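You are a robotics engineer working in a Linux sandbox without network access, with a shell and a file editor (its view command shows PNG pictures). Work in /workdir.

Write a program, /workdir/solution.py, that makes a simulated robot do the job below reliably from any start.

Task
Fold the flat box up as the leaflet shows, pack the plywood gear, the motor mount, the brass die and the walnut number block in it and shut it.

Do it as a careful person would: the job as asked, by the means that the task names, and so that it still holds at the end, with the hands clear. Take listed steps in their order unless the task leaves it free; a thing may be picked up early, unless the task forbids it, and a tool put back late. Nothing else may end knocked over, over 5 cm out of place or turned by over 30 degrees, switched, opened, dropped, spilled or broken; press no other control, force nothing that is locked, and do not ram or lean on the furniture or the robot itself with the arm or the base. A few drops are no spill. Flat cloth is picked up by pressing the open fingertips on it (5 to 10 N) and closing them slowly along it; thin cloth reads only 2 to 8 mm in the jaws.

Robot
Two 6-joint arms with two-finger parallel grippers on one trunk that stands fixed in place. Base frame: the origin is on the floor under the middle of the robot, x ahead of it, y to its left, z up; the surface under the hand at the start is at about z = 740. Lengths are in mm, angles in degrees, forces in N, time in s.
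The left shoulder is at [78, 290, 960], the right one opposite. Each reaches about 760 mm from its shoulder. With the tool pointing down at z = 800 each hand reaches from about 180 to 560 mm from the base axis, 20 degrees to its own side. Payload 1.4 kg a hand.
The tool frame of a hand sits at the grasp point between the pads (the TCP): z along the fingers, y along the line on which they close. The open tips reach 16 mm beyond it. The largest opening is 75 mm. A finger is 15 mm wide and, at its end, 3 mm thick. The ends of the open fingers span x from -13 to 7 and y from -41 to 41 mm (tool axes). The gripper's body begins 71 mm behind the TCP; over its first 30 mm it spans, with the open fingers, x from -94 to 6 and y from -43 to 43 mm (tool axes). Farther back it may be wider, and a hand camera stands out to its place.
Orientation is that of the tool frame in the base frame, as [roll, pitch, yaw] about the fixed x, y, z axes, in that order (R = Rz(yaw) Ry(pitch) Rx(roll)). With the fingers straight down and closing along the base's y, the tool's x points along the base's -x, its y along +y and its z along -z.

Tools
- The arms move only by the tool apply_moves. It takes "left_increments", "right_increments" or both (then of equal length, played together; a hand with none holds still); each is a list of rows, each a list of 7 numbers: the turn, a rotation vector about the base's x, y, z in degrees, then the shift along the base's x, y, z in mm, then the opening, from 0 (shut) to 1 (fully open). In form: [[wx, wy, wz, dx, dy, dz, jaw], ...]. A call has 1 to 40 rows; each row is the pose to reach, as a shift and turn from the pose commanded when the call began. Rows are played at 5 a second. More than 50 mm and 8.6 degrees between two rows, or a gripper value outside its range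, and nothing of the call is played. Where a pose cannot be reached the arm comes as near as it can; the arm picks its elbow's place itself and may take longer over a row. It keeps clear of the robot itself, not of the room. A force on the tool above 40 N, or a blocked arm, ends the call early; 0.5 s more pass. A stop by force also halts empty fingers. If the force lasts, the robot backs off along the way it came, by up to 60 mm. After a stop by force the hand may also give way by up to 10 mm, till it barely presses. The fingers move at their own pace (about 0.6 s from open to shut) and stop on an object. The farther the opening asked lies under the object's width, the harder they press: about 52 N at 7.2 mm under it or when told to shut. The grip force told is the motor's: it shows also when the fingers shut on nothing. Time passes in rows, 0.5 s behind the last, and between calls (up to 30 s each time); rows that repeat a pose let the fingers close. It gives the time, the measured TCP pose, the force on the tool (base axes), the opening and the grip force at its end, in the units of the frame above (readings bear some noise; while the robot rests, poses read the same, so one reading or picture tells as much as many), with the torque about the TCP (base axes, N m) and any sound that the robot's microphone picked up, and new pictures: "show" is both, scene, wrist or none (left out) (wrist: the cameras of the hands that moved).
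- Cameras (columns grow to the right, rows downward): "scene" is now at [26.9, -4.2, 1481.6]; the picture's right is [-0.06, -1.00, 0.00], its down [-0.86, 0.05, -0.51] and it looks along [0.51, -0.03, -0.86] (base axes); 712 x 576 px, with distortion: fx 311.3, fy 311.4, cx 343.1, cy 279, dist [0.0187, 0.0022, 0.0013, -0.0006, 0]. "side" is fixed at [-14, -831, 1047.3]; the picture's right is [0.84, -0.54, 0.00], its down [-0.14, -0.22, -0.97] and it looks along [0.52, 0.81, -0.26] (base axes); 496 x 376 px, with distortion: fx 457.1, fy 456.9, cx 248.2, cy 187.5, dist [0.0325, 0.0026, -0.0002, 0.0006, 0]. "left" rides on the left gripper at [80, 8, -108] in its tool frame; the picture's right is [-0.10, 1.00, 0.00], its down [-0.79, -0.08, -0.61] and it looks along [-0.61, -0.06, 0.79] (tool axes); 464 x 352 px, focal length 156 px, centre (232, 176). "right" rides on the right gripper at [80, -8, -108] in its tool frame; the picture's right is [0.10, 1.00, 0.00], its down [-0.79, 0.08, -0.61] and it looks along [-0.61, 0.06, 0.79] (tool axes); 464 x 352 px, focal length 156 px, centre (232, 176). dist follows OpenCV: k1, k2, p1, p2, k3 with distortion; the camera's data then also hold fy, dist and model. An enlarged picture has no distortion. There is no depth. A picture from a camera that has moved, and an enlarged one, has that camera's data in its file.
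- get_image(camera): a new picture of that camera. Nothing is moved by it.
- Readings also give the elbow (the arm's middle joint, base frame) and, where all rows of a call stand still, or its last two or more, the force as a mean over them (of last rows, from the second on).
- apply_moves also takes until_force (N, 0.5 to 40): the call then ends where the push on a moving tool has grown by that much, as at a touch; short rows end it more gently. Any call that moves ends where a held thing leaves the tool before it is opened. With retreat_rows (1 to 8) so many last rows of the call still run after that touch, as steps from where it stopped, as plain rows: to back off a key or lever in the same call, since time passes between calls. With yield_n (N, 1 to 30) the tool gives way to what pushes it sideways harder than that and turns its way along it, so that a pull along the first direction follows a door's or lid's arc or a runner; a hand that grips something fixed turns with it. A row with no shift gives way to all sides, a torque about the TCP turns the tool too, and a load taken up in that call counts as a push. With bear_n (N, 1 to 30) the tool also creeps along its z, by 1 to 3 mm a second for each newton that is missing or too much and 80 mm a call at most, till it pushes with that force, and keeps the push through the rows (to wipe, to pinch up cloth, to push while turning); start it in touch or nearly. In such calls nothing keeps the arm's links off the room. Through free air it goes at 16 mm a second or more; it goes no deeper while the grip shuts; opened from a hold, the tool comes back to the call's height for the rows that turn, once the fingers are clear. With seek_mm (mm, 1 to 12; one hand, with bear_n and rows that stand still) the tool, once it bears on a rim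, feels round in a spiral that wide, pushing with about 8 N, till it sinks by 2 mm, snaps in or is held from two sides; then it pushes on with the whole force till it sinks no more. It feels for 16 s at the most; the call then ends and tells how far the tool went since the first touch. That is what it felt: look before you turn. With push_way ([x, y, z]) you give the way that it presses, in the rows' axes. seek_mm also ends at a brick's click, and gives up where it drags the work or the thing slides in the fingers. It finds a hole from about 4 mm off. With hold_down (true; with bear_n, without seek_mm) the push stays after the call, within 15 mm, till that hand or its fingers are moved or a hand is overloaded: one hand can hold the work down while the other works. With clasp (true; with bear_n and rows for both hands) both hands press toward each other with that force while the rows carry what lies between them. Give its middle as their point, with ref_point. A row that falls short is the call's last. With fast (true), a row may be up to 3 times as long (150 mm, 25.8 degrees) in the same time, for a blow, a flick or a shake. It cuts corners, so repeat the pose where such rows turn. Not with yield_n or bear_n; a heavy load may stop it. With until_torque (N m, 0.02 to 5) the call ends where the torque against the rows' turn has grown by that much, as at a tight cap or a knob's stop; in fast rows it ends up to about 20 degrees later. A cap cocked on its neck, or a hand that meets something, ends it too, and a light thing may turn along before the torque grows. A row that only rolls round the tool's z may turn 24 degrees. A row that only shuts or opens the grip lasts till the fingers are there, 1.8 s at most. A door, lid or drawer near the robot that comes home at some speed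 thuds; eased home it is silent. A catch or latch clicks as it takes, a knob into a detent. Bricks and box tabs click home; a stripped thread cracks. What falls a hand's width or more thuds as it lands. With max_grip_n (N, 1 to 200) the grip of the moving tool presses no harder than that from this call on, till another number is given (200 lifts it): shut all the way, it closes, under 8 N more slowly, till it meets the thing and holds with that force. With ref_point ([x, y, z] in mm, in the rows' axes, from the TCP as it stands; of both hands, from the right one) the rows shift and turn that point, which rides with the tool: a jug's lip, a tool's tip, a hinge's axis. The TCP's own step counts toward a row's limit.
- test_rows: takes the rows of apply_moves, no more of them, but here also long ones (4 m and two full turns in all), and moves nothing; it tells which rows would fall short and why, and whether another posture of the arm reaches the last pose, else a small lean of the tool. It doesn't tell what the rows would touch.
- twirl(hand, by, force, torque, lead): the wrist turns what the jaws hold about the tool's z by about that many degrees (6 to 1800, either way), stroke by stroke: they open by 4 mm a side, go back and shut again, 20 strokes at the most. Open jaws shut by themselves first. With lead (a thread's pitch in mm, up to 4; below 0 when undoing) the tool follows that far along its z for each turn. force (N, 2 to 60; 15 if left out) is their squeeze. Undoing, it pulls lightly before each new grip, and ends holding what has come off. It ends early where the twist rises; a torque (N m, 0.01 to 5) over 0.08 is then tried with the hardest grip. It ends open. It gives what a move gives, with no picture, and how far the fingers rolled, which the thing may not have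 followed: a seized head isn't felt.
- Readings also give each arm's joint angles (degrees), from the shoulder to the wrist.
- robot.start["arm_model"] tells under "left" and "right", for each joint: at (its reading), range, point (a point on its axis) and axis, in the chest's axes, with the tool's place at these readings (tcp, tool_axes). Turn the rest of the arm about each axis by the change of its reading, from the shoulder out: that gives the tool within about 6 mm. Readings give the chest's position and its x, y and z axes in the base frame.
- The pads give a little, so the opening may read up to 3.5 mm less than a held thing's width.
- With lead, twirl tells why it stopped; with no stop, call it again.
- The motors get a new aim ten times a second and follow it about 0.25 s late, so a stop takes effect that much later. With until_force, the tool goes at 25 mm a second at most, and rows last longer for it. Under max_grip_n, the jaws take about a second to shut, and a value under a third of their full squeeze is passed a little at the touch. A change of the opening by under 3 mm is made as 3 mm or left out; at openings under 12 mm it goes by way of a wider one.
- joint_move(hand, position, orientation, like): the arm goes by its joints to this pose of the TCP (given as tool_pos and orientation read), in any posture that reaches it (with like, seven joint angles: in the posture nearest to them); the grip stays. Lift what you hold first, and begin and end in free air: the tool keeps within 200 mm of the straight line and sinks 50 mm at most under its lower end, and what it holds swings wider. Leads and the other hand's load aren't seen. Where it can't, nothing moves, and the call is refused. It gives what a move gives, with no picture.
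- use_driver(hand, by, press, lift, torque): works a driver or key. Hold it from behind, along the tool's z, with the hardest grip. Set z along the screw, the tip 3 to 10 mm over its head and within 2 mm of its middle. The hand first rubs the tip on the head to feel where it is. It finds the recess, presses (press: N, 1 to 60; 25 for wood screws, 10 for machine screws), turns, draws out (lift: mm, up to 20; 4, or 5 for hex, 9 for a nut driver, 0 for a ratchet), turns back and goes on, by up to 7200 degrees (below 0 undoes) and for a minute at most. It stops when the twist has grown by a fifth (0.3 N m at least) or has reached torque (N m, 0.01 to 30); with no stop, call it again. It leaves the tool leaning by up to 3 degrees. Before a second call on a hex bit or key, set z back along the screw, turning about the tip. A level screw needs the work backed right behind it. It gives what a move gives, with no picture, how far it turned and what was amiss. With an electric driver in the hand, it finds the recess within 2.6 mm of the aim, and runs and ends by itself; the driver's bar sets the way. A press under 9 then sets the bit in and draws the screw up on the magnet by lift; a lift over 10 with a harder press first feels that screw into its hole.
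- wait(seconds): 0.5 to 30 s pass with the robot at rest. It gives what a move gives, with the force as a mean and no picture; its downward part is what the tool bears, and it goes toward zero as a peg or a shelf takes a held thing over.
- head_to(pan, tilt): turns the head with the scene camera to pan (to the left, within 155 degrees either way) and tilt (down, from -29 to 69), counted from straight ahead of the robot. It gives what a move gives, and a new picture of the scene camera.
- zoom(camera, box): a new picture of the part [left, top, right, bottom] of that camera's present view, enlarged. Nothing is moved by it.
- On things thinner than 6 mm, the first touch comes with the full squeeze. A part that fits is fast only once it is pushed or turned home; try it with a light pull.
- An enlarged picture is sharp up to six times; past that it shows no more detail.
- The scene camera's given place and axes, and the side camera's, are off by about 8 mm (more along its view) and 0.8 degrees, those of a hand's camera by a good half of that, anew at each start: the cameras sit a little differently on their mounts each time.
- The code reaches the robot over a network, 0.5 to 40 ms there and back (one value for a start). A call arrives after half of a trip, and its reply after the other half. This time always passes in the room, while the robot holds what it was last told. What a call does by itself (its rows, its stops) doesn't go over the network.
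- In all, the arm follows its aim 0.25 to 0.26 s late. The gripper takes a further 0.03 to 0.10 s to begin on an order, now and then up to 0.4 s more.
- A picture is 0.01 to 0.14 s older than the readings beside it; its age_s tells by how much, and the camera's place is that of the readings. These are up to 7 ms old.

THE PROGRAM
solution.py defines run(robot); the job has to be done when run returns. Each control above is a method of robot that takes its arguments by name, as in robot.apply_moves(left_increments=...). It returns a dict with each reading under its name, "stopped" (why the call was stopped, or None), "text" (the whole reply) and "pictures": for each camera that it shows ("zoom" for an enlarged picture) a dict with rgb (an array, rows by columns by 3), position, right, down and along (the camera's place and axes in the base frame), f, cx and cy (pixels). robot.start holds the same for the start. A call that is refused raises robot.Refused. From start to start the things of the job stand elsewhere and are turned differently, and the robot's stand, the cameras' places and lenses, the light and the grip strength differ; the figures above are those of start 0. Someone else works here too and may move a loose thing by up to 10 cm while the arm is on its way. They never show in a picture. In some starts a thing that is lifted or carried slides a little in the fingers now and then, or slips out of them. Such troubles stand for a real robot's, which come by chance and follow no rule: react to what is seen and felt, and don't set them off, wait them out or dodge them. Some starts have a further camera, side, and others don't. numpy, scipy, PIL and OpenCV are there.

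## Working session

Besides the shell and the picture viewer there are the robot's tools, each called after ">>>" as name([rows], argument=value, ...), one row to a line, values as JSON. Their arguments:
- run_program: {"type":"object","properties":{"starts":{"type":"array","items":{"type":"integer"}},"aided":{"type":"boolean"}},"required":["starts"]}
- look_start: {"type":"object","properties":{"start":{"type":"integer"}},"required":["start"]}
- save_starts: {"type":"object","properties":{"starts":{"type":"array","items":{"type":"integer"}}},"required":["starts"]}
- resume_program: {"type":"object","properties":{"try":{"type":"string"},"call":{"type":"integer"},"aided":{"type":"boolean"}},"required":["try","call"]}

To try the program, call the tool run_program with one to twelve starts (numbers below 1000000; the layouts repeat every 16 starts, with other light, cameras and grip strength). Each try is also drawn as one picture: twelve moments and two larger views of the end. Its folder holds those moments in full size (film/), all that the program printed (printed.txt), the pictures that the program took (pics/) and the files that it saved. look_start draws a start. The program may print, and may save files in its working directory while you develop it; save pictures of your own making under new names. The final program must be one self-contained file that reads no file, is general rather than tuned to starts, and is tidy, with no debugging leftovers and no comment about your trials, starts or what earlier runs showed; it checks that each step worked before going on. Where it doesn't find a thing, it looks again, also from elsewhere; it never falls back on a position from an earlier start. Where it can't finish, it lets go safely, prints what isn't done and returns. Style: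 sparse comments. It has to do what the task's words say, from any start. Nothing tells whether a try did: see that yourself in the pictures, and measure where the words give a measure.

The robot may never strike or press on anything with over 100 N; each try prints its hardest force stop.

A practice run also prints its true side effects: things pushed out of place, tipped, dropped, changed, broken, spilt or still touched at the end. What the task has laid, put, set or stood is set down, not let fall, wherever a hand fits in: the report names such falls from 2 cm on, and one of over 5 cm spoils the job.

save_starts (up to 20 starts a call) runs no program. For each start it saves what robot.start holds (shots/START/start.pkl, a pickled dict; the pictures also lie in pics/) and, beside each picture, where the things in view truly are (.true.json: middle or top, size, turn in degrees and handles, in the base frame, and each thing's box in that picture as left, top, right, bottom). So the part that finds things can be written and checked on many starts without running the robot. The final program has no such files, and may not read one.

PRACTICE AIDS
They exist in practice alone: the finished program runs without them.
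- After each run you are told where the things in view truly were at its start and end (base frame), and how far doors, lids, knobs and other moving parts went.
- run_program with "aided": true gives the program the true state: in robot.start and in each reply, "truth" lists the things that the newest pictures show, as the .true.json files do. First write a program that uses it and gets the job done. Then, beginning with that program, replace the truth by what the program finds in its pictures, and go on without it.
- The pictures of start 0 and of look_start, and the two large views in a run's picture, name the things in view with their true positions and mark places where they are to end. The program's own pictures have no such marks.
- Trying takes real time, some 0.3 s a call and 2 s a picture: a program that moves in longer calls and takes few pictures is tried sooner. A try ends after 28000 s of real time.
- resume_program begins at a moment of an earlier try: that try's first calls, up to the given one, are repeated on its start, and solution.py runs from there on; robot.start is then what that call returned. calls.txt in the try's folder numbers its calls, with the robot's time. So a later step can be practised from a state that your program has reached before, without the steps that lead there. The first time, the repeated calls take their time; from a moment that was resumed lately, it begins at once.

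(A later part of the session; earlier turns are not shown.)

```bash
cd /workdir/dev; cat kin.py model.py motion.py plan.py
```

```text
import re
import time
import numpy as np
import cv2
from scipy.spatial.transform import Rotation
from scipy.optimize import least_squares
from scipy import ndimage

SIGN = {'left': -1.0, 'right': 1.0}
Q_LOW = np.array([-148.0, -88.0, 2.0, -88.0, 2.0, -118.0])
Q_HIGH = np.array([173.0, 118.0, 175.0, 88.0, 178.0, 118.0])
UPPER, FORE, FORE_BEND, WRIST = 264.0, 252.24, 13.76, 74.0
TCP_IN_WRIST = np.array([44.0, 0.0, 166.3])
UP = np.array([0.0, 0.0, 1.0])


def vec(*a):
    return np.array(a, float)


def unit(v):
    v = np.asarray(v, float)
    return v / np.linalg.norm(v)


def rx(a):
    c, s = np.cos(np.radians(a)), np.sin(np.radians(a))
    return np.array([[1, 0, 0], [0, c, -s], [0, s, c]])


def ry(a):
    c, s = np.cos(np.radians(a)), np.sin(np.radians(a))
    return np.array([[c, 0, s], [0, 1, 0], [-s, 0, c]])


def rz(a):
    c, s = np.cos(np.radians(a)), np.sin(np.radians(a))
    return np.array([[c, -s, 0], [s, c, 0], [0, 0, 1]])


def rot(v):
    return cv2.Rodrigues(np.radians(np.asarray(v, float)))[0]


def rotvec(R):
    return np.degrees(Rotation.from_matrix(R).as_rotvec())


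def pose(R=np.eye(3), p=(0, 0, 0)):
    T = np.eye(4)
    T[:3, :3] = R
    T[:3, 3] = p
    return T


def inv(T):
    return pose(T[:3, :3].T, -T[:3, :3].T @ T[:3, 3])


def apply(T, p):
    return np.asarray(p, float) @ T[:3, :3].T + T[:3, 3]


def arm_root(side):
    return vec(60.0, -300.0 * SIGN[side], 960.0)


def chain(side, q):
    """Shoulder, elbow, wrist pitch joint, wrist centre and the tool's pose."""
    s = SIGN[side]
    Z = rz(s * q[0])
    shoulder = arm_root(side) + 20 * Z[:, 0]
    elbow = shoulder + UPPER * (Z @ ry(q[1]))[:, 2]
    pitch = elbow + FORE * (Z @ ry(q[1] + q[2] - FORE_BEND))[:, 2]
    A = Z @ ry(q[1] + q[2] + q[3])
    wrist = pitch + WRIST * A[:, 2]
    R = A @ rx(s * (q[4] - 90)) @ rz(s * q[5])
    return shoulder, elbow, pitch, wrist, pose(R, wrist + R @ TCP_IN_WRIST)


def fk(side, q):
    return chain(side, q)[4]


def ik(side, T):
    """Joint angles, and how far the nearest joint is from its end (below 0: out of reach)."""
    s = SIGN[side]
    w = T[:3, 3] - T[:3, :3] @ TCP_IN_WRIST - arm_root(side)
    phi = np.degrees(np.arctan2(w[1], w[0]))
    M = rz(-phi) @ T[:3, :3]
    a = np.arctan2(M[0, 2], M[2, 2]) % (2 * np.pi)
    c = -np.degrees(np.arcsin(np.clip(M[1, 2], -1, 1)))
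    d = np.degrees(np.arctan2(M[1, 0], M[1, 1]))
    r, h = np.hypot(w[0], w[1]) - 20 - WRIST * np.sin(a), w[2] - WRIST * np.cos(a)
    span = np.hypot(r, h)
    bend = np.arccos(np.clip((span ** 2 - UPPER ** 2 - FORE ** 2) / (2 * UPPER * FORE), -1, 1))
    q2 = np.degrees(np.arctan2(r, h) - np.arctan2(FORE * np.sin(bend), UPPER + FORE * np.cos(bend)))
    q3 = np.degrees(bend) + FORE_BEND
    q = vec(s * phi, q2, q3, np.degrees(a) - q2 - q3, 90 + s * c, s * d)
    return q, min((q - Q_LOW).min(), (Q_HIGH - q).min(), UPPER + FORE - span)


TABLE_Z = 740.0
CARD = 2.8
FLOOR_Z = TABLE_Z + CARD / 2


def mirrored(half):
    return half + [(u, -v) for u, v in half[::-1]]


def make_panels():
    """name: (parent, point on the crease, outward direction, outline), on the flat blank."""
    panels = {
        'base': (None, None, None, mirrored([(81.5, 86.5), (-81.5, 86.5)])),
        'front': ('base', (81.5, 0), (1, 0), mirrored([(132.5, 87.7), (88, 87.7), (81.5, 86.5)])),
        'top': ('front', (132.5, 0), (1, 0), mirrored([(139.5, 83.4), (132.5, 83.4)])),
        'inner': ('top', (139.5, 0), (1, 0), mirrored(
            [(187.7, 30), (190.8, 32), (190.8, 63), (187.7, 65), (187.7, 80.5), (139.5, 83.2)])),
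        'back': ('base', (-81.5, 0), (-1, 0), mirrored([(-81.5, 86.3), (-132.7, 86.3)])),
        'lid': ('back', (-132.7, 0), (-1, 0), mirrored([(-132.7, 82.5), (-285.7, 82.5)])),
        'flap': ('lid', (-285.7, 0), (-1, 0), mirrored([(-285.7, 77), (-328, 65.7)])),
    }
    ear = [(78.5, 89.6), (137, 89.6), (137, 125.3), (117, 135.2), (78.5, 135.2)]
    wing = [(-139, 82.4), (-140.5, 90), (-146, 100), (-157, 109.5), (-171, 118.3), (-185.3, 125),
            (-261.7, 125), (-278.5, 82.4)]
    for s, tag in ((1, '+'), (-1, '-')):
        panels['side' + tag] = ('base', (0, 86.5 * s), (0, s), [
            (78.5, 86.5 * s), (78.5, 137 * s), (-78.5, 137 * s), (-78.5, 86.5 * s)])
        for e, name in ((1, 'front_ear'), (-1, 'back_ear')):
            panels[name + tag] = ('side' + tag, (78.5 * e, 0), (e, 0), [(u * e, v * s) for u, v in ear])
        panels['wing' + tag] = ('lid', (0, 82.4 * s), (0, s), [(u, v * s) for u, v in wing])
    return panels


PANELS = make_panels()


def hinge(name, angle):
    _, point, out, _ = PANELS[name]
    p = vec(*point, 0)
    R = rot(np.cross(vec(*out, 0), UP) * angle)
    return pose(R, p - R @ p)


def panel_poses(box, angles):
    poses = {'base': box}
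    for name, (parent, *_) in PANELS.items():
        if parent:
            poses[name] = poses[parent] @ hinge(name, angles[name]) if angles.get(name) else poses[parent]
    return poses


def box_pose(x, y, heading):
    return pose(rz(heading), (x, y, FLOOR_Z))


def outline(name, z=0.0):
    flat = np.array(PANELS[name][3], float)
    return np.c_[flat, np.full(len(flat), z)]


def outline_samples(step=6.0):
    """Points along every panel's rim, with the rim's direction."""
    samples = {}
    for name in PANELS:
        corners, points, along = outline(name), [], []
        for a, b in zip(corners, np.roll(corners, -1, 0)):
            n = int(np.linalg.norm(b - a) / step)
            points += [a + (b - a) * (i + 0.5) / n for i in range(n)]
            along += [unit(b - a)] * n
        samples[name] = np.array(points), np.array(along)
    return samples


RIMS = outline_samples()


MOST_LEAN = 7.5


class Trouble(Exception):
    pass


class Stopped(Trouble):
    pass


def blend(A, B, t):
    return pose(rot(rotvec(B[:3, :3] @ A[:3, :3].T) * t) @ A[:3, :3], A[:3, 3] * (1 - t) + B[:3, 3] * t)


def strides(A, B, mm, degrees):
    return max(np.linalg.norm(B[:3, 3] - A[:3, 3]) / mm, np.linalg.norm(rotvec(B[:3, :3] @ A[:3, :3].T)) / degrees)


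def line(A, B, mm=30.0, degrees=6.0):
    n = max(1, int(np.ceil(strides(A, B, mm, degrees))))
    return [blend(A, B, (i + 1) / n) for i in range(n)]


def measured_pose(reading, side):
    return pose(Rotation.from_euler('xyz', reading[side + '_orientation'], degrees=True).as_matrix(), reading[side + '_tool_pos'])


class Arm:
    """Keeps the commanded pose and learns how far each joint trails it through friction."""

    def __init__(self, side, belief, reading):
        self.side, self.belief = side, belief
        self.read(reading)
        self.restart()
        self.command = measured_pose(reading, side)
        self.weights = np.array([np.diag([2.0, 60.0, 4.0])] * 6)
        self.sums = np.array([W @ (band, slope, 0) for W, band, slope in
                              zip(self.weights, (0.3, 1.3, 1.1, 1.1, 0.8, 0.7), (0, 0.12, 0.2, 0, 0, 0))])

    def read(self, reading):
        self.q = np.delete(np.array(reading[self.side + '_joint angles'], float), 2)
        self.width = reading[self.side + '_gripper_width']

    def restart(self):
        self.aim, self.way, self.jaw = self.q.copy(), np.zeros(6), min(self.width / 75, 1)
        self.push, self.load = np.zeros(3), np.zeros(6)

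    def lag(self):
        return self.q - ik(self.side, self.command)[0]

    def features(self, q, way):
        return np.c_[-way, -way * joint_loads(self.side, q), np.ones(6)]

    def expected_lag(self, q, way):
        return (self.features(q, way) * np.linalg.solve(self.weights, self.sums[..., None])[..., 0]).sum(1)

    def learn(self, moved):
        for j, (f, lag) in enumerate(zip(self.features(self.q, self.way), self.lag())):
            if moved[j]:
                self.weights[j] += 4 * np.outer(f, f)
                self.sums[j] += 4 * f * lag

    def tool(self):
        return true_tool(self.side, self.belief[self.side], self.q, self.lag())

    def aimed(self):
        return true_tool(self.side, self.belief[self.side], self.aim, -self.way)

    def joints(self, T, way=np.zeros(6)):
        q = ik(self.side, T)[0]
        for _ in range(3):
            q = ik(self.side, T @ inv(true_tool(self.side, self.belief[self.side], q, -way)) @ fk(self.side, q))[0]
        return q

    def insist(self, goal, limit):
        """Leans harder toward a pose, up to this force. Gives how far the fingertips are from it."""
        give = compliance(self.side, self.aim)[:, :3]
        error = apply(goal, TIP) - apply(self.tool(), TIP)
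        distance = np.linalg.norm(error)
        softness = 1000 * (give.T * STIFFNESS) @ np.radians(give) + 0.7 * np.eye(3)
        self.load[:3] += np.linalg.solve(softness, error) * max(1 - 1.5 / distance, 0)
        self.load /= max(1, np.linalg.norm(self.load) / limit, np.abs(give @ self.load[:3]).max() / MOST_LEAN)
        return distance

    def commands(self, path, pushes):
        """For each true pose, what to command so that the tips get there despite friction, and push as asked."""
        commands, self.run = [], np.zeros(6)
        for T, push in zip(path, pushes):
            change = self.joints(T, self.way) - self.aim
            way = np.where(np.abs(change) > 0.08, np.sign(change), self.way)
            self.run = np.where(way == self.way, self.run, 0) + np.abs(change)
            self.way, self.aim, self.push = way, self.joints(T, way), push
            lean = compliance(self.side, self.aim) @ (self.load + np.r_[push, 0, 0, 0])
            q = self.aim - self.expected_lag(self.aim, way) + lean / max(1, np.abs(lean).max() / MOST_LEAN)
            q = np.clip(q, Q_LOW + 1.5, Q_HIGH - 1.5)
            q[2] = max(q[2], FORE_BEND + 3)
            commands.append(fk(self.side, q))
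        return commands


class Rig:
    """The robot, with poses given and told as they truly are."""
    carried = None

    def __init__(self, robot):
        self.robot = robot
        self.white = {name: white_point(robot.start['pictures'][name], grey_pixels(name, robot.start['pictures'][name]))
                      for name in ('scene', 'left', 'right')}
        self.belief = Belief(np.zeros(3))
        self.arms = {side: Arm(side, self.belief, robot.start) for side in SIGN}
        self.reply = robot.start

    def view(self, name, picture):
        view = View(picture, self.white[name])
        view.name = name
        if name in SIGN:
            view.q, view.lag = self.arms[name].q, self.arms[name].lag()
        view.T = self.belief.camera(view, self.belief[name])
        return view

    def picture(self, name):
        return self.view(name, self.robot.get_image(camera=name)['pictures'][name])

    def zoomed(self, name, box):
        return self.view(name, self.robot.zoom(camera=name, box=[int(b) for b in box])['pictures']['zoom'])

    def play(self, paths, jaws=None, pushes=None, free=False, **options):
        """Runs true tool poses, five a second. A jaw is one opening or one for each pose."""
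        count = max(len(path) for path in paths.values())
        padded = lambda items: list(items) + [items[-1]] * (count - len(items))
        steps = {}
        for side, path in paths.items():
            arm = self.arms[side]
            openings = padded(np.atleast_1d((jaws or {}).get(side, arm.jaw)))
            forces = padded(np.atleast_2d((pushes or {}).get(side, np.zeros(3))))
            steps[side] = list(zip(arm.commands(padded(path), forces), openings))
        for _ in range(12):
            steps = self.send(self.short_rows(steps), options)
            if not steps:
                break
        if free:
            for side in paths:
                self.arms[side].learn(self.arms[side].run > 2.5)

    def short_rows(self, steps):
        rows = {side: [(self.arms[side].command, None)] for side in steps}
        for step in zip(*steps.values()):
            last = [items[-1][0] for items in rows.values()]
            n = max(1, int(np.ceil(max(strides(A, B, 48, 8.3) for A, (B, _) in zip(last, step)))))
            for items, A, (B, jaw) in zip(rows.values(), last, step):
                items += [(blend(A, B, (k + 1) / n), jaw) for k in range(n)]
        return {side: items[1:] for side, items in rows.items()}

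    def send(self, rows, options):
        """Plays as many rows as fit in a call and gives those that are left. Card that yields between the jaws
        is reported as lost; that only interrupts a move, unless a part is being carried."""
        arguments, done = {}, 40
        for side, items in rows.items():
            arm = self.arms[side]
            R, p = arm.command[:3, :3], arm.command[:3, 3]
            arguments[side + '_increments'] = [np.r_[rotvec(T[:3, :3] @ R.T), T[:3, 3] - p, jaw].tolist() for T, jaw in items[:done]]
            arm.command, arm.jaw = items[:done][-1]
        self.reply = self.robot.apply_moves(**arguments, **options)
        for arm in self.arms.values():
            arm.read(self.reply)
        stop = self.reply['stopped']
        if not stop:
            return {side: items[done:] for side, items in rows.items() if items[done:]}
        wanted = {side: rows.get(side) or [(arm.command, arm.jaw)] for side, arm in self.arms.items()}
        for side, arm in self.arms.items():
            arm.command = measured_pose(self.reply, side)
        if self.carried or 'left the tool' not in stop:
            for arm in self.arms.values():
                arm.restart()
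            raise Stopped(stop)
        done, count = int(re.search(r'\d+', stop + '1').group()) - 1, max(map(len, wanted.values()))
        return {side: (items + items[-1:] * count)[min(done, count - 1):count] for side, items in wanted.items()}

    def settle(self, side, T, tolerance=1.0, tries=2):
        arm = self.arms[side]
        for _ in range(tries):
            if strides(arm.tool(), T, tolerance, 2.0) < 1:
                break
            arm.aim = arm.q.copy()
            self.play({side: [T, T]})


PANEL_BOUNDS = {name: (outline(name, -CARD / 2).min(0), outline(name, CARD / 2).max(0)) for name in PANELS}
PARKS = [vec(a, b, c, d, 90, 0) for a in (-5, -25, -45, -70) for b, c, d in ((5, 95, 65), (-20, 90, 70))]


def table_slack(balls, part=np.s_[:]):
    """Clearance beyond what is needed, in mm, as in the two below."""
    height = balls[..., 2] - RADII[part] - TABLE_Z
    return np.where(IS_TIP[part], 8 * (height + 2.5), np.where(IS_FINGER[part], 4 * height, height - 10)).min(-1)


def box_slack(balls, panels, touched=(), part=np.s_[:]):
    slack = 99
    for name, T in panels.items():
        gap = block_gap(seen_from(T, balls), *PANEL_BOUNDS[name]) - RADII[part]
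        near = 99 if name in touched else 4 * (gap - 0.5)
        slack = np.minimum(slack, np.where(IS_FINGER[part], near, gap - 5).min(-1))
    return slack


def shapes_of(angles, changes):
    """Each panel's poses in the box's frame, for a list of changes to the angles."""
    states = [panel_poses(np.eye(4), {**angles, **change}) for change in changes]
    return {name: np.array([state[name] for state in states]) for name in PANELS}


class Stroke:
    """Ways of doing one thing with one hand, in the box's frame: tool poses [way, step], and for
    each step the opening, the downward push and the box's shape. Ways that foul the box are dropped."""

    def __init__(self, T, opening, shapes, press=0.0, touched=(), cost=0.0):
        self.opening, self.press = (np.broadcast_to(a, T.shape[1]).astype(float) for a in (opening, press))
        self.shapes = shapes
        balls = hand_balls(T, self.opening)
        slack = np.minimum(table_slack(balls + FLOOR_Z * UP, HAND), box_slack(balls, shapes, touched, HAND)).min(1)
        keep = slack > 0
        self.T, self.slack, self.cost = T[keep], slack[keep], np.broadcast_to(cost, len(T))[keep]


class Way:
    def __init__(self, stroke, side, index, score, q, balls):
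        self.side, self.score, self.q, self.balls = side, score, q, balls
        self.T, self.opening, self.pushes = stroke.T[index], stroke.opening, -np.outer(stroke.press, UP)


class Room:
    """What stands round the box, as blocks (pose, low corner, high corner)."""

    def __init__(self):
        self.blocks = {}

    def slack(self, balls, touched=()):
        slack = np.minimum(trunk_gap(balls) - 14, table_slack(balls))
        for name, (T, low, high) in self.blocks.items():
            gap = block_gap(seen_from(T, balls), low, high) - RADII
            near = 99 if name in touched else 2 * (gap - 3)
            slack = np.minimum(slack, np.where(IS_FINGER, near, gap - 10).min(-1))
        return slack

    def box_gap(self, panels):
        """How far the box stays from the trunk and from what stands round it."""
        points = np.concatenate([apply(T, RIMS[name][0][::3]) for name, T in panels.items()])
        gaps = [block_gap(seen_from(T, points), low, high).min() for T, low, high in self.blocks.values()]
        return min(gaps + [block_gap(points, *TRUNK).min()])

    def ways(self, stroke, box, sides=tuple(SIGN), tried=30, touched=()):
        """A stroke's possible ways with the box at this pose, the best first."""
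        found = []
        for side in sides:
            q = many_ik(side, box @ stroke.T)
            room = 2 * (joint_room(q).min(1) - 5)
            room[np.abs(np.diff(q, axis=1)).max((1, 2), initial=0) > 100] = -1
            slack = np.minimum(room, stroke.slack)
            bonus = 0.1 * np.minimum(room, 40) - stroke.cost - np.maximum(80 - q[..., 2].min(1), 0) / 8
            order = np.argsort(-np.minimum(slack, 12) - bonus)
            order = order[slack[order] > 0]
            if len(order) > tried:
                order = order[np.r_[np.arange(tried // 3), np.linspace(tried // 3, len(order) - 1, tried - tried // 3).astype(int)]]
            balls = arm_balls(side, q[order], stroke.opening)
            slack = np.minimum(slack[order], self.slack(balls, touched).min(1))
            order, balls, slack = order[slack > 0], balls[slack > 0], slack[slack > 0]
            slack = np.minimum(slack, box_slack(seen_from(box, balls[..., ~HAND, :]), stroke.shapes, (), ~HAND).min(1))
            if stroke.press.any():
                driven = q[order] + deflection(side, q[order], -np.outer(stroke.press, UP))
                slack = np.minimum(slack, trunk_gap(arm_balls(side, driven, stroke.opening)).min(1) - 12)
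                slack = np.minimum(slack, 2 * (joint_room(driven).min(1) - 3))
            found += [Way(stroke, side, i, min(s, 12) + bonus[i], q[i], b) for i, s, b in zip(order, slack, balls) if s > 0]
        return sorted(found, key=lambda way: -way.score)

    def pair(self, work, hold, box):
        """The best way of working together with a way of holding by the other hand."""
        ways, best = self.ways(work, box), None
        holds = self.ways(hold, box, {OTHER[way.side] for way in ways}, 60)
        for way in ways:
            others = [h for h in holds if h.side != way.side]
            if not others or best and way.score + others[0].score < best[0]:
                continue
            pressed = np.array([h.balls[-1] for h in others])
            gaps = arms_gap(pressed[:, None], way.balls[None, ::2]).min(1) - 24
            for other, gap in zip(others, gaps):
                score = way.score + other.score + min(gap - 25, 0) / 2
                if gap > 0 and (not best or score > best[0]):
                    best = score, way, other
        return best

    def route(self, side, start, goal, opening, other, boxes, load=None):
        """Joint angles to pass through on a free way from start to goal, or None."""
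        def slack(q):
            balls = arm_balls(side, q, opening)
            spare = np.minimum(np.minimum(self.slack(balls), box_slack(balls, boxes)) - 6, arms_gap(balls, other) - 16)
            spare = np.minimum(spare, 2 * (balls[..., IS_TIP, 2].min(-1) - TABLE_Z - 25))
            return np.minimum(spare, 4 * (joint_room(q) - 3))

        ends = np.minimum(slack(np.array([start, goal])) - 3, 0)

        def free(a, b):
            q = np.linspace(a, b, int(np.abs(b - a).max() / 2) + 2)
            near_start, near_goal = (np.abs(q - end).max(1) < 12 for end in (start, goal))
            return (slack(q) >= np.minimum(ends[0] * near_start, ends[1] * near_goal)).all()

        if free(start, goal):
            return [goal]
        rng = np.random.default_rng(0)
        raised = [many_ik(side, lifted(fk(side, q), (0, 0, z))) for q in (start, goal) for z in (40, 90)]
        around = [end + rng.normal(0, 1, (25, 6)) * (12, 12, 15, 20, 15, 20) for end in (start, goal, (start + goal) / 2)]
        stops = np.concatenate([raised, PARKS, *around])
        stops = stops[slack(stops) > 4]
        length = lambda a, b: np.abs((a - b) * (1.3, 1.3, 1, 0.7, 0.6, 0.4)).max()
        stops = sorted(stops, key=lambda q: length(start, q) + length(q, goal))[:40]
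        firsts, lasts = [], []
        for q in stops:
            first, last = free(start, q), free(q, goal)
            if first and last:
                return [q, goal]
            firsts += [q] * int(first)
            lasts += [q] * int(last)
        for a, b in sorted(((a, b) for a in firsts for b in lasts), key=lambda ab: length(start, ab[0]) + length(*ab) + length(ab[1], goal))[:80]:
            if free(a, b):
                return [a, b, goal]


def leanings(most, count, seed=0):
    """Orientations with the fingers within so many degrees of straight down, and their tilts."""
    rng = np.random.default_rng(seed)
    tilt, toward, yaw = most * rng.random(count) ** 0.7, rng.uniform(0, 360, count), rng.uniform(0, 360, count)
    return turns(2, toward) @ turns(1, tilt) @ turns(2, yaw - toward) @ DOWN, tilt


class Mover(Rig):
    """Brings the hands to where they work, round whatever is in the way."""

    def __init__(self, robot):
        super().__init__(robot)
        self.room = Room()

    def balls(self, side):
        arm = self.arms[side]
        return arm_balls(side, many_ik(side, arm.aimed()), 75 * arm.jaw)

    def try_go(self, side, goal, opening):
        arm = self.arms[side]
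        start = many_ik(side, arm.aimed())
        stops = self.room.route(side, start, goal, max(opening, 75 * arm.jaw), self.balls(OTHER[side]), self.belief.panels())
        if stops is None:
            return False
        path = []
        for a, b in zip([start] + stops, stops):
            n = int(np.abs((b - a) * (1.2, 1.2, 1, 0.8, 0.8, 0.7)).max() / 5.5) + 1
            path += [fk(side, q) for q in np.linspace(a, b, n + 1)[1:]]
        self.play({side: path + path[-1:]}, {side: opening / 75}, free=True)
        return True

    def park(self, side, clear_of=None):
        for q in PARKS:
            balls = arm_balls(side, q, 75)
            spare = min(self.room.slack(balls), box_slack(balls, self.belief.panels()))
            if spare > 15 and (clear_of is None or arms_gap(balls, clear_of).min() > 35):
                if self.try_go(side, q, 75 * self.arms[side].jaw):
                    return
        raise Trouble('the %s arm has nowhere to go' % side)

    def make_room(self, way):
        if arms_gap(self.balls(OTHER[way.side]), way.balls).min() < 30:
            self.park(OTHER[way.side], way.balls)

    def go(self, way):
        if not self.try_go(way.side, way.q[0], way.opening[0]):
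            self.park(OTHER[way.side], way.balls)
            if not self.try_go(way.side, way.q[0], way.opening[0]):
                raise Trouble('there is no free way for the %s hand' % way.side)

    def follow(self, side, T, opening=None, pushes=None, mm=14.0, **options):
        """Passes through these poses from where the hand is, in short rows."""
        arm = self.arms[side]
        T = np.reshape(T, (-1, 4, 4))
        opening = np.broadcast_to(75 * arm.jaw if opening is None else opening, len(T))
        pushes = np.broadcast_to(np.zeros(3) if pushes is None else pushes, (len(T), 3))
        path, jaws, forces, last = [], [], [], (arm.aimed(), 75 * arm.jaw, arm.push)
        for step in zip(T, opening, pushes):
            part = line(last[0], step[0], mm, 7)
            path += part
            jaws += list(np.linspace(last[1], step[1], len(part) + 1)[1:] / 75)
            forces += list(np.linspace(last[2], step[2], len(part) + 1)[1:])
            last = step
        self.play({side: path}, {side: np.clip(jaws, 0, 1)}, {side: forces}, **options)

    def force(self, side, goal, opening, limit=27, lag=7, tries=4):
        """Goes to a pose against a load, leaning harder while the hand falls behind. Gives by how much it still does."""
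        for _ in range(tries):
            self.follow(side, goal, opening, mm=10)
            behind = self.arms[side].insist(goal, limit)
            if behind < lag:
                break
        return behind

    def relax(self, side):
        arm = self.arms[side]
        arm.load = np.zeros(6)
        self.play({side: [arm.tool()] * 2})
```

```bash
cd /workdir/dev; cat hooks.py dev.py build.py see.py olib.py e7.py e8.py e9.py t2.py; cat pack.py
```

```text
import pickle, os
from PIL import Image
np.set_printoptions(precision=1, suppress=True, linewidth=200)
_OUT = open('log.txt', 'w')
_T0 = time.time()
SHORT = {'right side': 'side+', 'left side': 'side-', 'right front ear': 'front_ear+', 'left front ear': 'front_ear-',
         'right back ear': 'back_ear+', 'left back ear': 'back_ear-', 'front wall': 'front', 'wall top': 'top',
         'inner wall': 'inner', 'back wall': 'back', 'lid': 'lid', 'lid flap': 'flap', 'right lid wing': 'wing+',
         'left lid wing': 'wing-'}


def log(*a):
    print(*a, file=_OUT, flush=True)


class Spy:
    def __init__(self, robot, calls=0):
        self._r, self.start, self.Refused, self.calls, self.t = robot, robot.start, robot.Refused, calls, 0
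        self.truth = {}
        self.take(robot.start)

    def take(self, r):
        self.t = r.get('t') or self.t
        self.fresh = {t['name']: t for t in r.get('truth', [])}
        self.truth.update(self.fresh)
        for l in r['text'].split('\n'):
            if not l.startswith(('t:', 'left_', 'right_', 'chest', 'head', 'taken', 'stops so')) and 'joints allow' not in l and 'times;' not in l:
                log('   >>', self.calls, l[:300])

    def __getattr__(self, name):
        def call(**k):
            self.calls += 1
            r = getattr(self._r, name)(**k)
            self.take(r)
            return r
        return call

    def state(self):
        b = self.fresh.get('flat box')
        s = f"box {b['centre'][0]:.0f},{b['centre'][1]:.0f},{b['centre'][2]:.0f} {b['yaw'] - 90:.0f} t{b['tilt']} " if b else ''
        return s + ' '.join(f"{SHORT[n[9:]]}={t['now']:.1f}" for n, t in sorted(self.fresh.items()) if n[9:] in SHORT and self.changed(n, t['now']))

    def changed(self, n, a):
        old = self.__dict__.setdefault('told', {})
        if abs(old.get(n, 0) - a) < 0.8: return False
        old[n] = a
        return True


def save(rig, tag):
    robot, rig.robot = rig.robot, None
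    reply, rig.reply = rig.reply, None
    pickle.dump(_state(rig), open(f'state_{robot.calls}.pkl', 'wb'))
    rig.robot, rig.reply = robot, reply
    log(f'== {tag}: call {robot.calls} t {robot.t} wall {time.time() - _T0:.0f}')


def _state(o):
    if type(o).__name__ in globals() and hasattr(o, '__dict__') and type(o).__module__ == Spy.__module__:
        return ('obj', type(o).__name__, id(o), {k: _state(v) for k, v in o.__dict__.items()})
    if isinstance(o, dict):
        return {k: _state(v) for k, v in o.items()}
    return o


def _unstate(o, seen):
    if isinstance(o, tuple) and len(o) == 4 and isinstance(o[0], str) and o[0] == 'obj':
        if o[2] not in seen:
            seen[o[2]] = object.__new__(globals()[o[1]])
            seen[o[2]].__dict__.update({k: _unstate(v, seen) for k, v in o[3].items()})
        return seen[o[2]]
    if isinstance(o, dict):
        return {k: _unstate(v, seen) for k, v in o.items()}
    return o


def restore(robot):
    import base64, zlib
    rig = _unstate(pickle.loads(zlib.decompress(base64.b64decode(SAVED))), {})
    rig.robot, rig.reply = Spy(robot, SAVED_CALL), robot.start
    return rig


_SHOTS = [0]


def snap(rig, tag, point=(0, 0, 30), half=170, cams=('side', 'scene')):
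    """Development close-ups of a point given in the box's frame."""
    X = apply(rig.belief.box(), point)
    for cam in cams:
        if cam in SIGN:
            p = rig.robot.get_image(camera=cam)['pictures'][cam]
        else:
            if cam not in rig.robot.start['pictures']:
                rig.robot.start['pictures'][cam] = rig.robot.get_image(camera=cam)['pictures'][cam]
            v = View(rig.robot.start['pictures'][cam])
            c = v.project(X); h = half * v.f[0] / apply(inv(v.T), X)[2]; k = v.size[1] / v.size[0]
            box = [max(0, c[0] - h), max(0, c[1] - h * k), min(v.size[0], c[0] + h), min(v.size[1], c[1] + h * k)]
            p = rig.robot.zoom(camera=cam, box=[int(b) for b in box])['pictures']['zoom']
        im = cv2.resize(p['rgb'], (464, 360), interpolation=cv2.INTER_AREA)
        im = np.clip(im * (125.0 / im.mean()), 0, 255).astype(np.uint8)
        cv2.putText(im, tag, (4, 18), 0, 0.6, (255, 255, 0), 2)
        _SHOTS[0] += 1
        Image.fromarray(im).save(f'snap_{_SHOTS[0]:03d}.jpg', quality=90)
        log(f'   [{_SHOTS[0]}] {tag} {cam}:', rig.robot.state())


_DATA = []


def where(rig, side, tag=''):
    arm = rig.arms[side]; B = inv(rig.belief.box())
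    _DATA.append((side, arm.q, arm.lag(), rig.reply[side + '_contact_force'], rig.reply[side + '_wrist_torque']))
    pickle.dump(_DATA, open('data.pkl', 'wb'))
    T, A = B @ arm.tool(), B @ arm.aimed()
    log(f'   {tag} {side} tip {apply(T, (0, 0, 16))} aim {apply(A, (0, 0, 16))} rot {rotvec(T[:3, :3] @ A[:3, :3].T)} lag {arm.lag()} '
        f'F {B[:3, :3] @ rig.reply[side + "_contact_force"]} w {arm.width}')


def peek(rig, tag='', cam='scene'):
    rig.robot.get_image(camera=cam)
    log('   *', tag, rig.robot.state())
def leaflet_block(a,b):
    a,b=vec(*a,740),vec(*b,740); e=unit(b-a); o=np.cross(UP,e)
    return pose(np.c_[e,o,UP]@rx(63),(a+b)/2),vec(-210,0,-60),vec(210,297,0)
def tang(rig,n): return {SHORT.get(k[9:]):t.get('now') for k,t in rig.robot.truth.items()}.get(n)
class Cheat(Packer):
    def look(self,side,tag=''):
        self.robot.get_image(camera='scene')
        for n in CREASES:
            a=tang(self,n)
            if a is not None: self.belief.expect(n,a,0.01)
        b=self.robot.truth['flat box']
        self.belief.x[62:65]=self.off+vec(*b['centre'][:2],b['yaw']-90)
        for n,t in self.robot.fresh.items():
            if n in PARTS and n in self.room.blocks:
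                T=pose(rz(t['yaw']),vec(*t['centre'])-PARTS[n]*UP/2+(*self.off[:2],0))
                if strides(T,self.part_pose(n),1.5,3)>1: log('      ',n,t['centre'],t['yaw'],t.get('tilt'),t['size'])
                self.set_part(n,T)
        log('   look',self.robot.t,self.robot.state())
    def note(self,side,i,behind):
        arm=self.arms[side]; C=self.belief.box()@crease_frame(self.belief.angles(),self.noting)
        w=arm.load
        T=inv(C)@arm.tool(); ab=sorted([apply(T,(0,s*arm.width/2,16)) for s in (-1,1)],key=lambda p:p[1])
        log(f'  {i} behind {behind:.0f} tips',ab[0][1:].round(),ab[1][1:].round(),'w',arm.width,'grip',self.reply[side+'_grip_force'],'push',(C[:3,:3].T@w[:3]).round(),(C[:3,:3].T@w[3:]*10).round())
        if i in self.snaps: snap(self,str(i),*self.snapat,cams=('side',))
        else: peek(self,'',side)
def cheat(robot):
    rig=restore(robot); rig.__class__=Cheat
    if not hasattr(rig,'room'):
        rig.room=Room(); rig.room.blocks['leaflet']=leaflet_block((684,-188),(374,-490))
        rig.robot.get_image(camera='scene')
        for n,t in rig.robot.truth.items():
            if not n.startswith('flat'): rig.room.blocks[n]=(pose(rz(t['yaw']),t['centre']),-vec(*t['size'])/2,vec(*t['size'])/2)
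        for a in rig.arms.values(): a.push=np.zeros(3)
        b=rig.robot.truth['flat box']; log(b, rig.belief['box'])
        rig.off=rig.belief['box']-vec(*b['centre'][:2],b['yaw']-90)
    for a in rig.arms.values(): a.__dict__.setdefault('load',np.zeros(6))
    return rig
def tell(rig,side,name,tag='',cam=None):
    arm=rig.arms[side]; C=rig.belief.box()@crease_frame(rig.belief.angles(),name)
    T=inv(C)@arm.tool(); ab=sorted([apply(T,(0,s*arm.width/2,16)) for s in (-1,1)],key=lambda p:p[1]); rep=rig.reply
    if cam: rig.robot.get_image(camera=cam)
    log('     ',tag,'tips',ab[0][1:],ab[1][1:],'grip',rep[side+'_grip_force'],'w',arm.width,'F',C[:3,:3].T@rep[side+'_contact_force'],'M',C[:3,:3].T@rep[side+'_wrist_torque']*10,tang(rig,name) if cam else '')
def raise_flap(rig,name,hold=8):
    for i in range(6):
        if rig.belief[name]>31: break
        rig.prise(name)
    rig.bend(name,hold)
import sys,glob,base64,zlib,os
# usage: build.py main.py [run call]
os.chdir('/workdir/dev')
mods=open('modules.txt').read().split()
src=''.join(open(m+'.py').read() for m in mods)+open('hooks.py').read()+open('dev.py').read()
if len(sys.argv)>2:
    d=glob.glob(f'/workdir/runs/{int(sys.argv[2]):03d}_*')[0]
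    src+=f"\nSAVED_CALL={int(sys.argv[3])}\nSAVED={base64.b64encode(zlib.compress(open(f'{d}/state_{sys.argv[3]}.pkl','rb').read()))!r}\n"
src+='\n\n'+open(sys.argv[1]).read()
src+='''
_run=run
def run(robot):
    try: _run(robot)
    except Exception:
        import traceback; log(traceback.format_exc()[-1500:]); print('exception')
'''
compile(src,'s','exec'); open('/workdir/solution.py','w').write(src)
import sys,glob,os
from off import *
d=sorted(glob.glob('/workdir/runs/*'))[-1] if sys.argv[1]=='last' else glob.glob(f'/workdir/runs/{int(sys.argv[1]):03d}_*')[0]
f=sorted(glob.glob(d+'/snap_*.jpg'))
if len(sys.argv)>3: f=f[int(sys.argv[2])-1:int(sys.argv[3])]
elif len(sys.argv)>2: f=[f[int(i)-1] for i in sys.argv[2].split(',')]
else: print(d); print(open(d+'/log.txt').read())
if f: montage(f[:12],min(4,len(f)),'/tmp/a.png',1 if len(f)<=3 else 0.8)
else: Image.new('RGB',(8,8)).save('/tmp/a.png')
from lib import *
import os
os.chdir('/tmp')
exec(open('/workdir/dev/hooks.py').read()); exec(open('/workdir/dev/dev.py').read())
def load(run,call):
    d=glob.glob(f'/workdir/runs/{run:03d}_*')[0]
    return _unstate(pickle.load(open(f'{d}/state_{call}.pkl','rb')),{})
def wrench(side,q,dq):
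    J=np.zeros((6,6)); T=fk(side,q)
    for j in range(6):
        D=fk(side,q+np.eye(6)[j]*0.01); J[:3,j]=(D[:3,3]-T[:3,3])/1000/np.radians(0.01); J[3:,j]=rotvec(D[:3,:3]@T[:3,:3].T)/0.01
    return np.linalg.solve(J.T,STIFFNESS*dq)
def run(robot):
    rig=cheat(robot); rig.look('right')
    way,holder=rig.pin(*roll_strokes(rig.belief.angles()))
    T=rig.belief.box()@way.T; s=way.side; log(s,way.score,holder.T[2][:3,3],rotvec(way.T[-1][:3,:3]@DOWN))
    rig.noting='front'; rig.snaps=(12,14,15,16,17,19,20,21); rig.snapat=((90,0,35),110)
    rig.follow(s,T[:10],way.opening[:10])
    rows=roll_rows(rig.belief['front'],rig.belief['top']+rig.belief['inner'])
    for i in range(10,len(T)-2):
        b=rig.force(s,T[i],way.opening[i],limit=24,lag=4,tries=1 if i in (13,14) or i>18 else 4); log(np.array(rows[i])); rig.note(s,i,b)
        if i==14: save(rig,'narrow')
        if apply(rig.arms[s].tool(),TIP)[2]<765: rig.arms[s].load[:]=0
    save(rig,'pinched')
    rig.relax(s)
    rig.follow(s,T[-2:],way.opening[-2:])
    rig.unpin(holder); rig.look(s)
    snap(rig,'end',*rig.snapat,cams=('side',s))
    save(rig,'front')
def run(robot):
    rig=cheat(robot); rig.look('right')
    for name in ('back_ear-','back_ear+','front_ear+','front_ear-'):
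        if rig.belief[name]<60: rig.fold_ear(name)
    for name in ('side+','side-'):
        if rig.belief[name]<80: rig.straighten(name)
    save(rig,'straight')
    for i in range(4):
        if rig.belief['top']+rig.belief['inner']>22: break
        rig.attempt(rig.prise,'top')
    save(rig,'prised')
    front(rig)
def front(rig):
    way,holder=rig.pin(*roll_strokes(rig.belief.angles()))
    T=rig.belief.box()@way.T; s=way.side; log(s,way.score,holder.T[2][:3,3],rotvec(way.T[-1][:3,:3]@DOWN))
    rig.noting='front'; rig.snaps=(3,5,9,11,13,15,16,17); rig.snapat=((90,0,35),110)
    rig.follow(s,T[:3],way.opening[:3])
    rows=roll_rows(rig.belief['front'],rig.belief['top']+rig.belief['inner'])
    for i in range(3,len(T)-2):
        b=rig.force(s,T[i],way.opening[i],limit=18,lag=6,tries=3); log(np.array(rows[i])); rig.note(s,i,b)
        if b>25: break
    save(rig,'pinched')
    rig.relax(s)
    rig.follow(s,T[-2:],way.opening[-2:])
    rig.unpin(holder); rig.look(s)
    snap(rig,'end',*rig.snapat,cams=('side',s))
    save(rig,'front')
def run(robot):
    rig=cheat(robot); rig.look('right'); s='left'; arm=rig.arms[s]; arm.load[:]=0
    C=rig.belief.box()@crease_frame(rig.belief.angles(),'front')
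    T0=inv(C)@arm.aimed(); x=apply(T0,TIP)[0]; R0=rx(-2)@T0[:3,:3]
    rig.noting='front'; rig.snaps=(); rig.snapat=((90,0,35),110)
    def at(roll,h,w):
        R=rx(roll)@R0; O=vec(x,1.4,51-h)
        return C@tip_poses(R,O-rx(roll)@vec(0,w/2,0))
    def gap(roll,h): return 8.6*np.cos(np.radians(roll))-(4.3+h)*np.sin(np.radians(roll))
    for roll,h,f in ((-20,22,10),(-25,12,18),(-15,32,18)):
        log('try',roll,h,f)
        w=gap(roll,h)+1
        rig.follow(s,[at(0,h+8,15),at(roll/2,h+4,w),at(roll,h,w),at(roll,h,w)],[15,w,w,w]); rig.note(s,0,0)
        rig.play({s:[at(roll,h,w-2)]*3},{s:0}); rig.note(s,1,0)
        rig.play({s:[at(roll,h,w-2)]*2},{s:0},{s:-f*UP}); rig.note(s,2,0)
        for r in (roll*0.66,roll*0.33,0,6,12):
            rig.play({s:[at(r,h,gap(min(r,0),h))]*2},{s:0},{s:-f*UP}); rig.note(s,round(r),0)
        snap(rig,'',*rig.snapat,cams=('side',))
        rig.play({s:[at(0,h,9)]*2},{s:0}); rig.note(s,9,0)
    save(rig,'sheared')
from olib import *
rig=load(49,313); A=rig.belief.angles()
w,h=roll_strokes(A); print(len(w.T),len(h.T)); box=rig.belief.box()
ws=rig.room.ways(w,box); print([(x.side,round(x.score,1)) for x in ws[:5]],len(ws))
b=rig.room.pair(w,h,box); print(b and (b[0],b[1].side))
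if ws:
    hs=rig.room.ways(h,box,{'right'},60); print(len(hs))
    g=np.array([[arms_gap(x.balls[-1][None],y.balls) for x in hs] for y in ws]); i,j=np.unravel_index(g.min(2).argmax(),g.shape[:2]); print(g[i,j], hs[j].T[2][:3,3])


PARTS = {'plywood gear': vec(51, 51, 18), 'motor mount': vec(56, 40, 16), 'brass die': vec(34, 34, 16),
         'walnut number block': vec(58, 36, 18)}


def grasps(name):
    """Tool poses in the frame of a part's underside, with the width that the jaws meet."""
    size = PARTS[name]
    yaws = np.arange(0, 360, 15) if size[0] == size[1] else np.arange(0, 360, 90)
    yaw, pitch = (a.ravel() for a in np.meshgrid(yaws, (0, -12, 12, -24, 24, -35, 35, -45, 45)))
    T = lifted(tip_poses(turns(2, yaw) @ turns(1, pitch) @ DOWN, 0), np.outer(10 + 3 * np.abs(np.sin(np.radians(pitch))), UP))
    return T @ pose(p=(0, 0, 7)), np.where(yaw % 180 == 0, size[1], size[0]), np.abs(pitch) / 5


def transfer_strokes(angles, name, source, targets, cost=0.0):
    """Takes a part from one pose to any of some others, all in the box's frame."""
    G, widths, costs = grasps(name)
    strokes = []
    for width in set(widths):
        some = widths == width
        pick = np.broadcast_to(source @ G[some], (len(targets), some.sum(), 4, 4)).reshape(-1, 4, 4)
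        place = lifted(targets[:, None] @ G[some], 0.5 * UP).reshape(-1, 4, 4)
        T = np.stack([hover(pick, 70), pick, pick, hover(pick, 70), hover(place, 85), hover(place, 30), place, place,
                      hover(place, 30), hover(place, 85)], 1)
        wide, loose = min(width + 22, 75), width + 10
        strokes.append(Stroke(T, [wide] * 2 + [width] * 5 + [loose] * 3, shapes_of(angles, [{}]), 0, ('base',),
                              (np.reshape(cost, (-1, 1)) + costs[some] + width / 20 + np.zeros((len(targets), 1))).ravel()))
    return strokes


def drag_stroke(angles, source, shifts, press, touched=()):
    """The shut fingers press on a point and draw it along the table."""
    R = leanings(72, 1500, 4)[0]
    low = (SHUT_FINGERS[:8] @ np.swapaxes(R, -1, -2))[..., 2].min(1)
    T = tip_poses(R, source - low[:, None] * UP)
    shift = shifts[np.arange(len(T)) % len(shifts)]
    end = lifted(T, shift)
    T = np.stack([lifted(T, 45 * UP), lifted(T, 5 * UP), T, T, lifted(T, shift / 2), end, end, lifted(end, 45 * UP)], 1)
    return Stroke(T, 0, shapes_of(angles, [{}]), [0, 0, 0, press, press, press, 0, 0], touched, 5 * (1 + R[:, 2, 2]))


class Packer(Folder):
    def part_pose(self, name):
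        return self.room.blocks[name][0]

    def set_part(self, name, T):
        self.room.blocks[name] = T, PARTS[name] * (-0.5, -0.5, 0), PARTS[name] * (0.5, 0.5, 1)

    def transfer_ways(self, name, targets, cost=0.0):
        box = self.belief.box()
        strokes = transfer_strokes(self.belief.angles(), name, inv(box) @ self.part_pose(name), inv(box) @ targets, cost)
        return sorted((way for stroke in strokes for way in self.room.ways(stroke, box, touched=(name,))), key=lambda way: -way.score)

    def transfer(self, name, way, packing):
        side, box = way.side, self.belief.box()
        grasp = inv(self.part_pose(name)) @ box @ way.T[1]
        self.make_room(way)
        self.go(way)
        self.look(side)
        pick = self.part_pose(name) @ grasp
        self.follow(side, [lifted(pick, 25 * UP), pick, pick], way.opening[0])
        self.play({side: [pick] * 4}, {side: 0}, max_grip_n=200)
        log('grip', self.arms[side].width, way.opening[2])
        self.follow(side, hover(pick, FLOOR_Z + 70))
        self.room.blocks.pop(name)
        if not self.try_go(side, way.q[4], 0):
            raise Trouble('no way')
        self.look(side)
        log('grip', self.arms[side].width, way.opening[2])
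        T = (self.belief.box() if packing else box) @ way.T
        self.follow(side, T[[5, 6, 6]])
        self.play({side: [T[7]] * 4}, {side: way.opening[7] / 75})
        self.follow(side, T[8:])
        self.set_part(name, T[6] @ inv(grasp))
        self.look(side)

    def drag(self, name, shift):
        box = self.belief.box()
        top = apply(inv(box) @ self.part_pose(name), PARTS[name] * UP)
        stroke = drag_stroke(self.belief.angles(), top, np.array([shift]) @ box[:3, :3], 8)
        way = self.room.ways(stroke, box, touched=(name,))[0]
        self.make_room(way)
        self.go(way)
        log('drag', way.side, way.q[2], way.T[2][2, 2])
        self.follow(way.side, box @ way.T, 0, way.pushes, mm=10)
        self.look(way.side)
```

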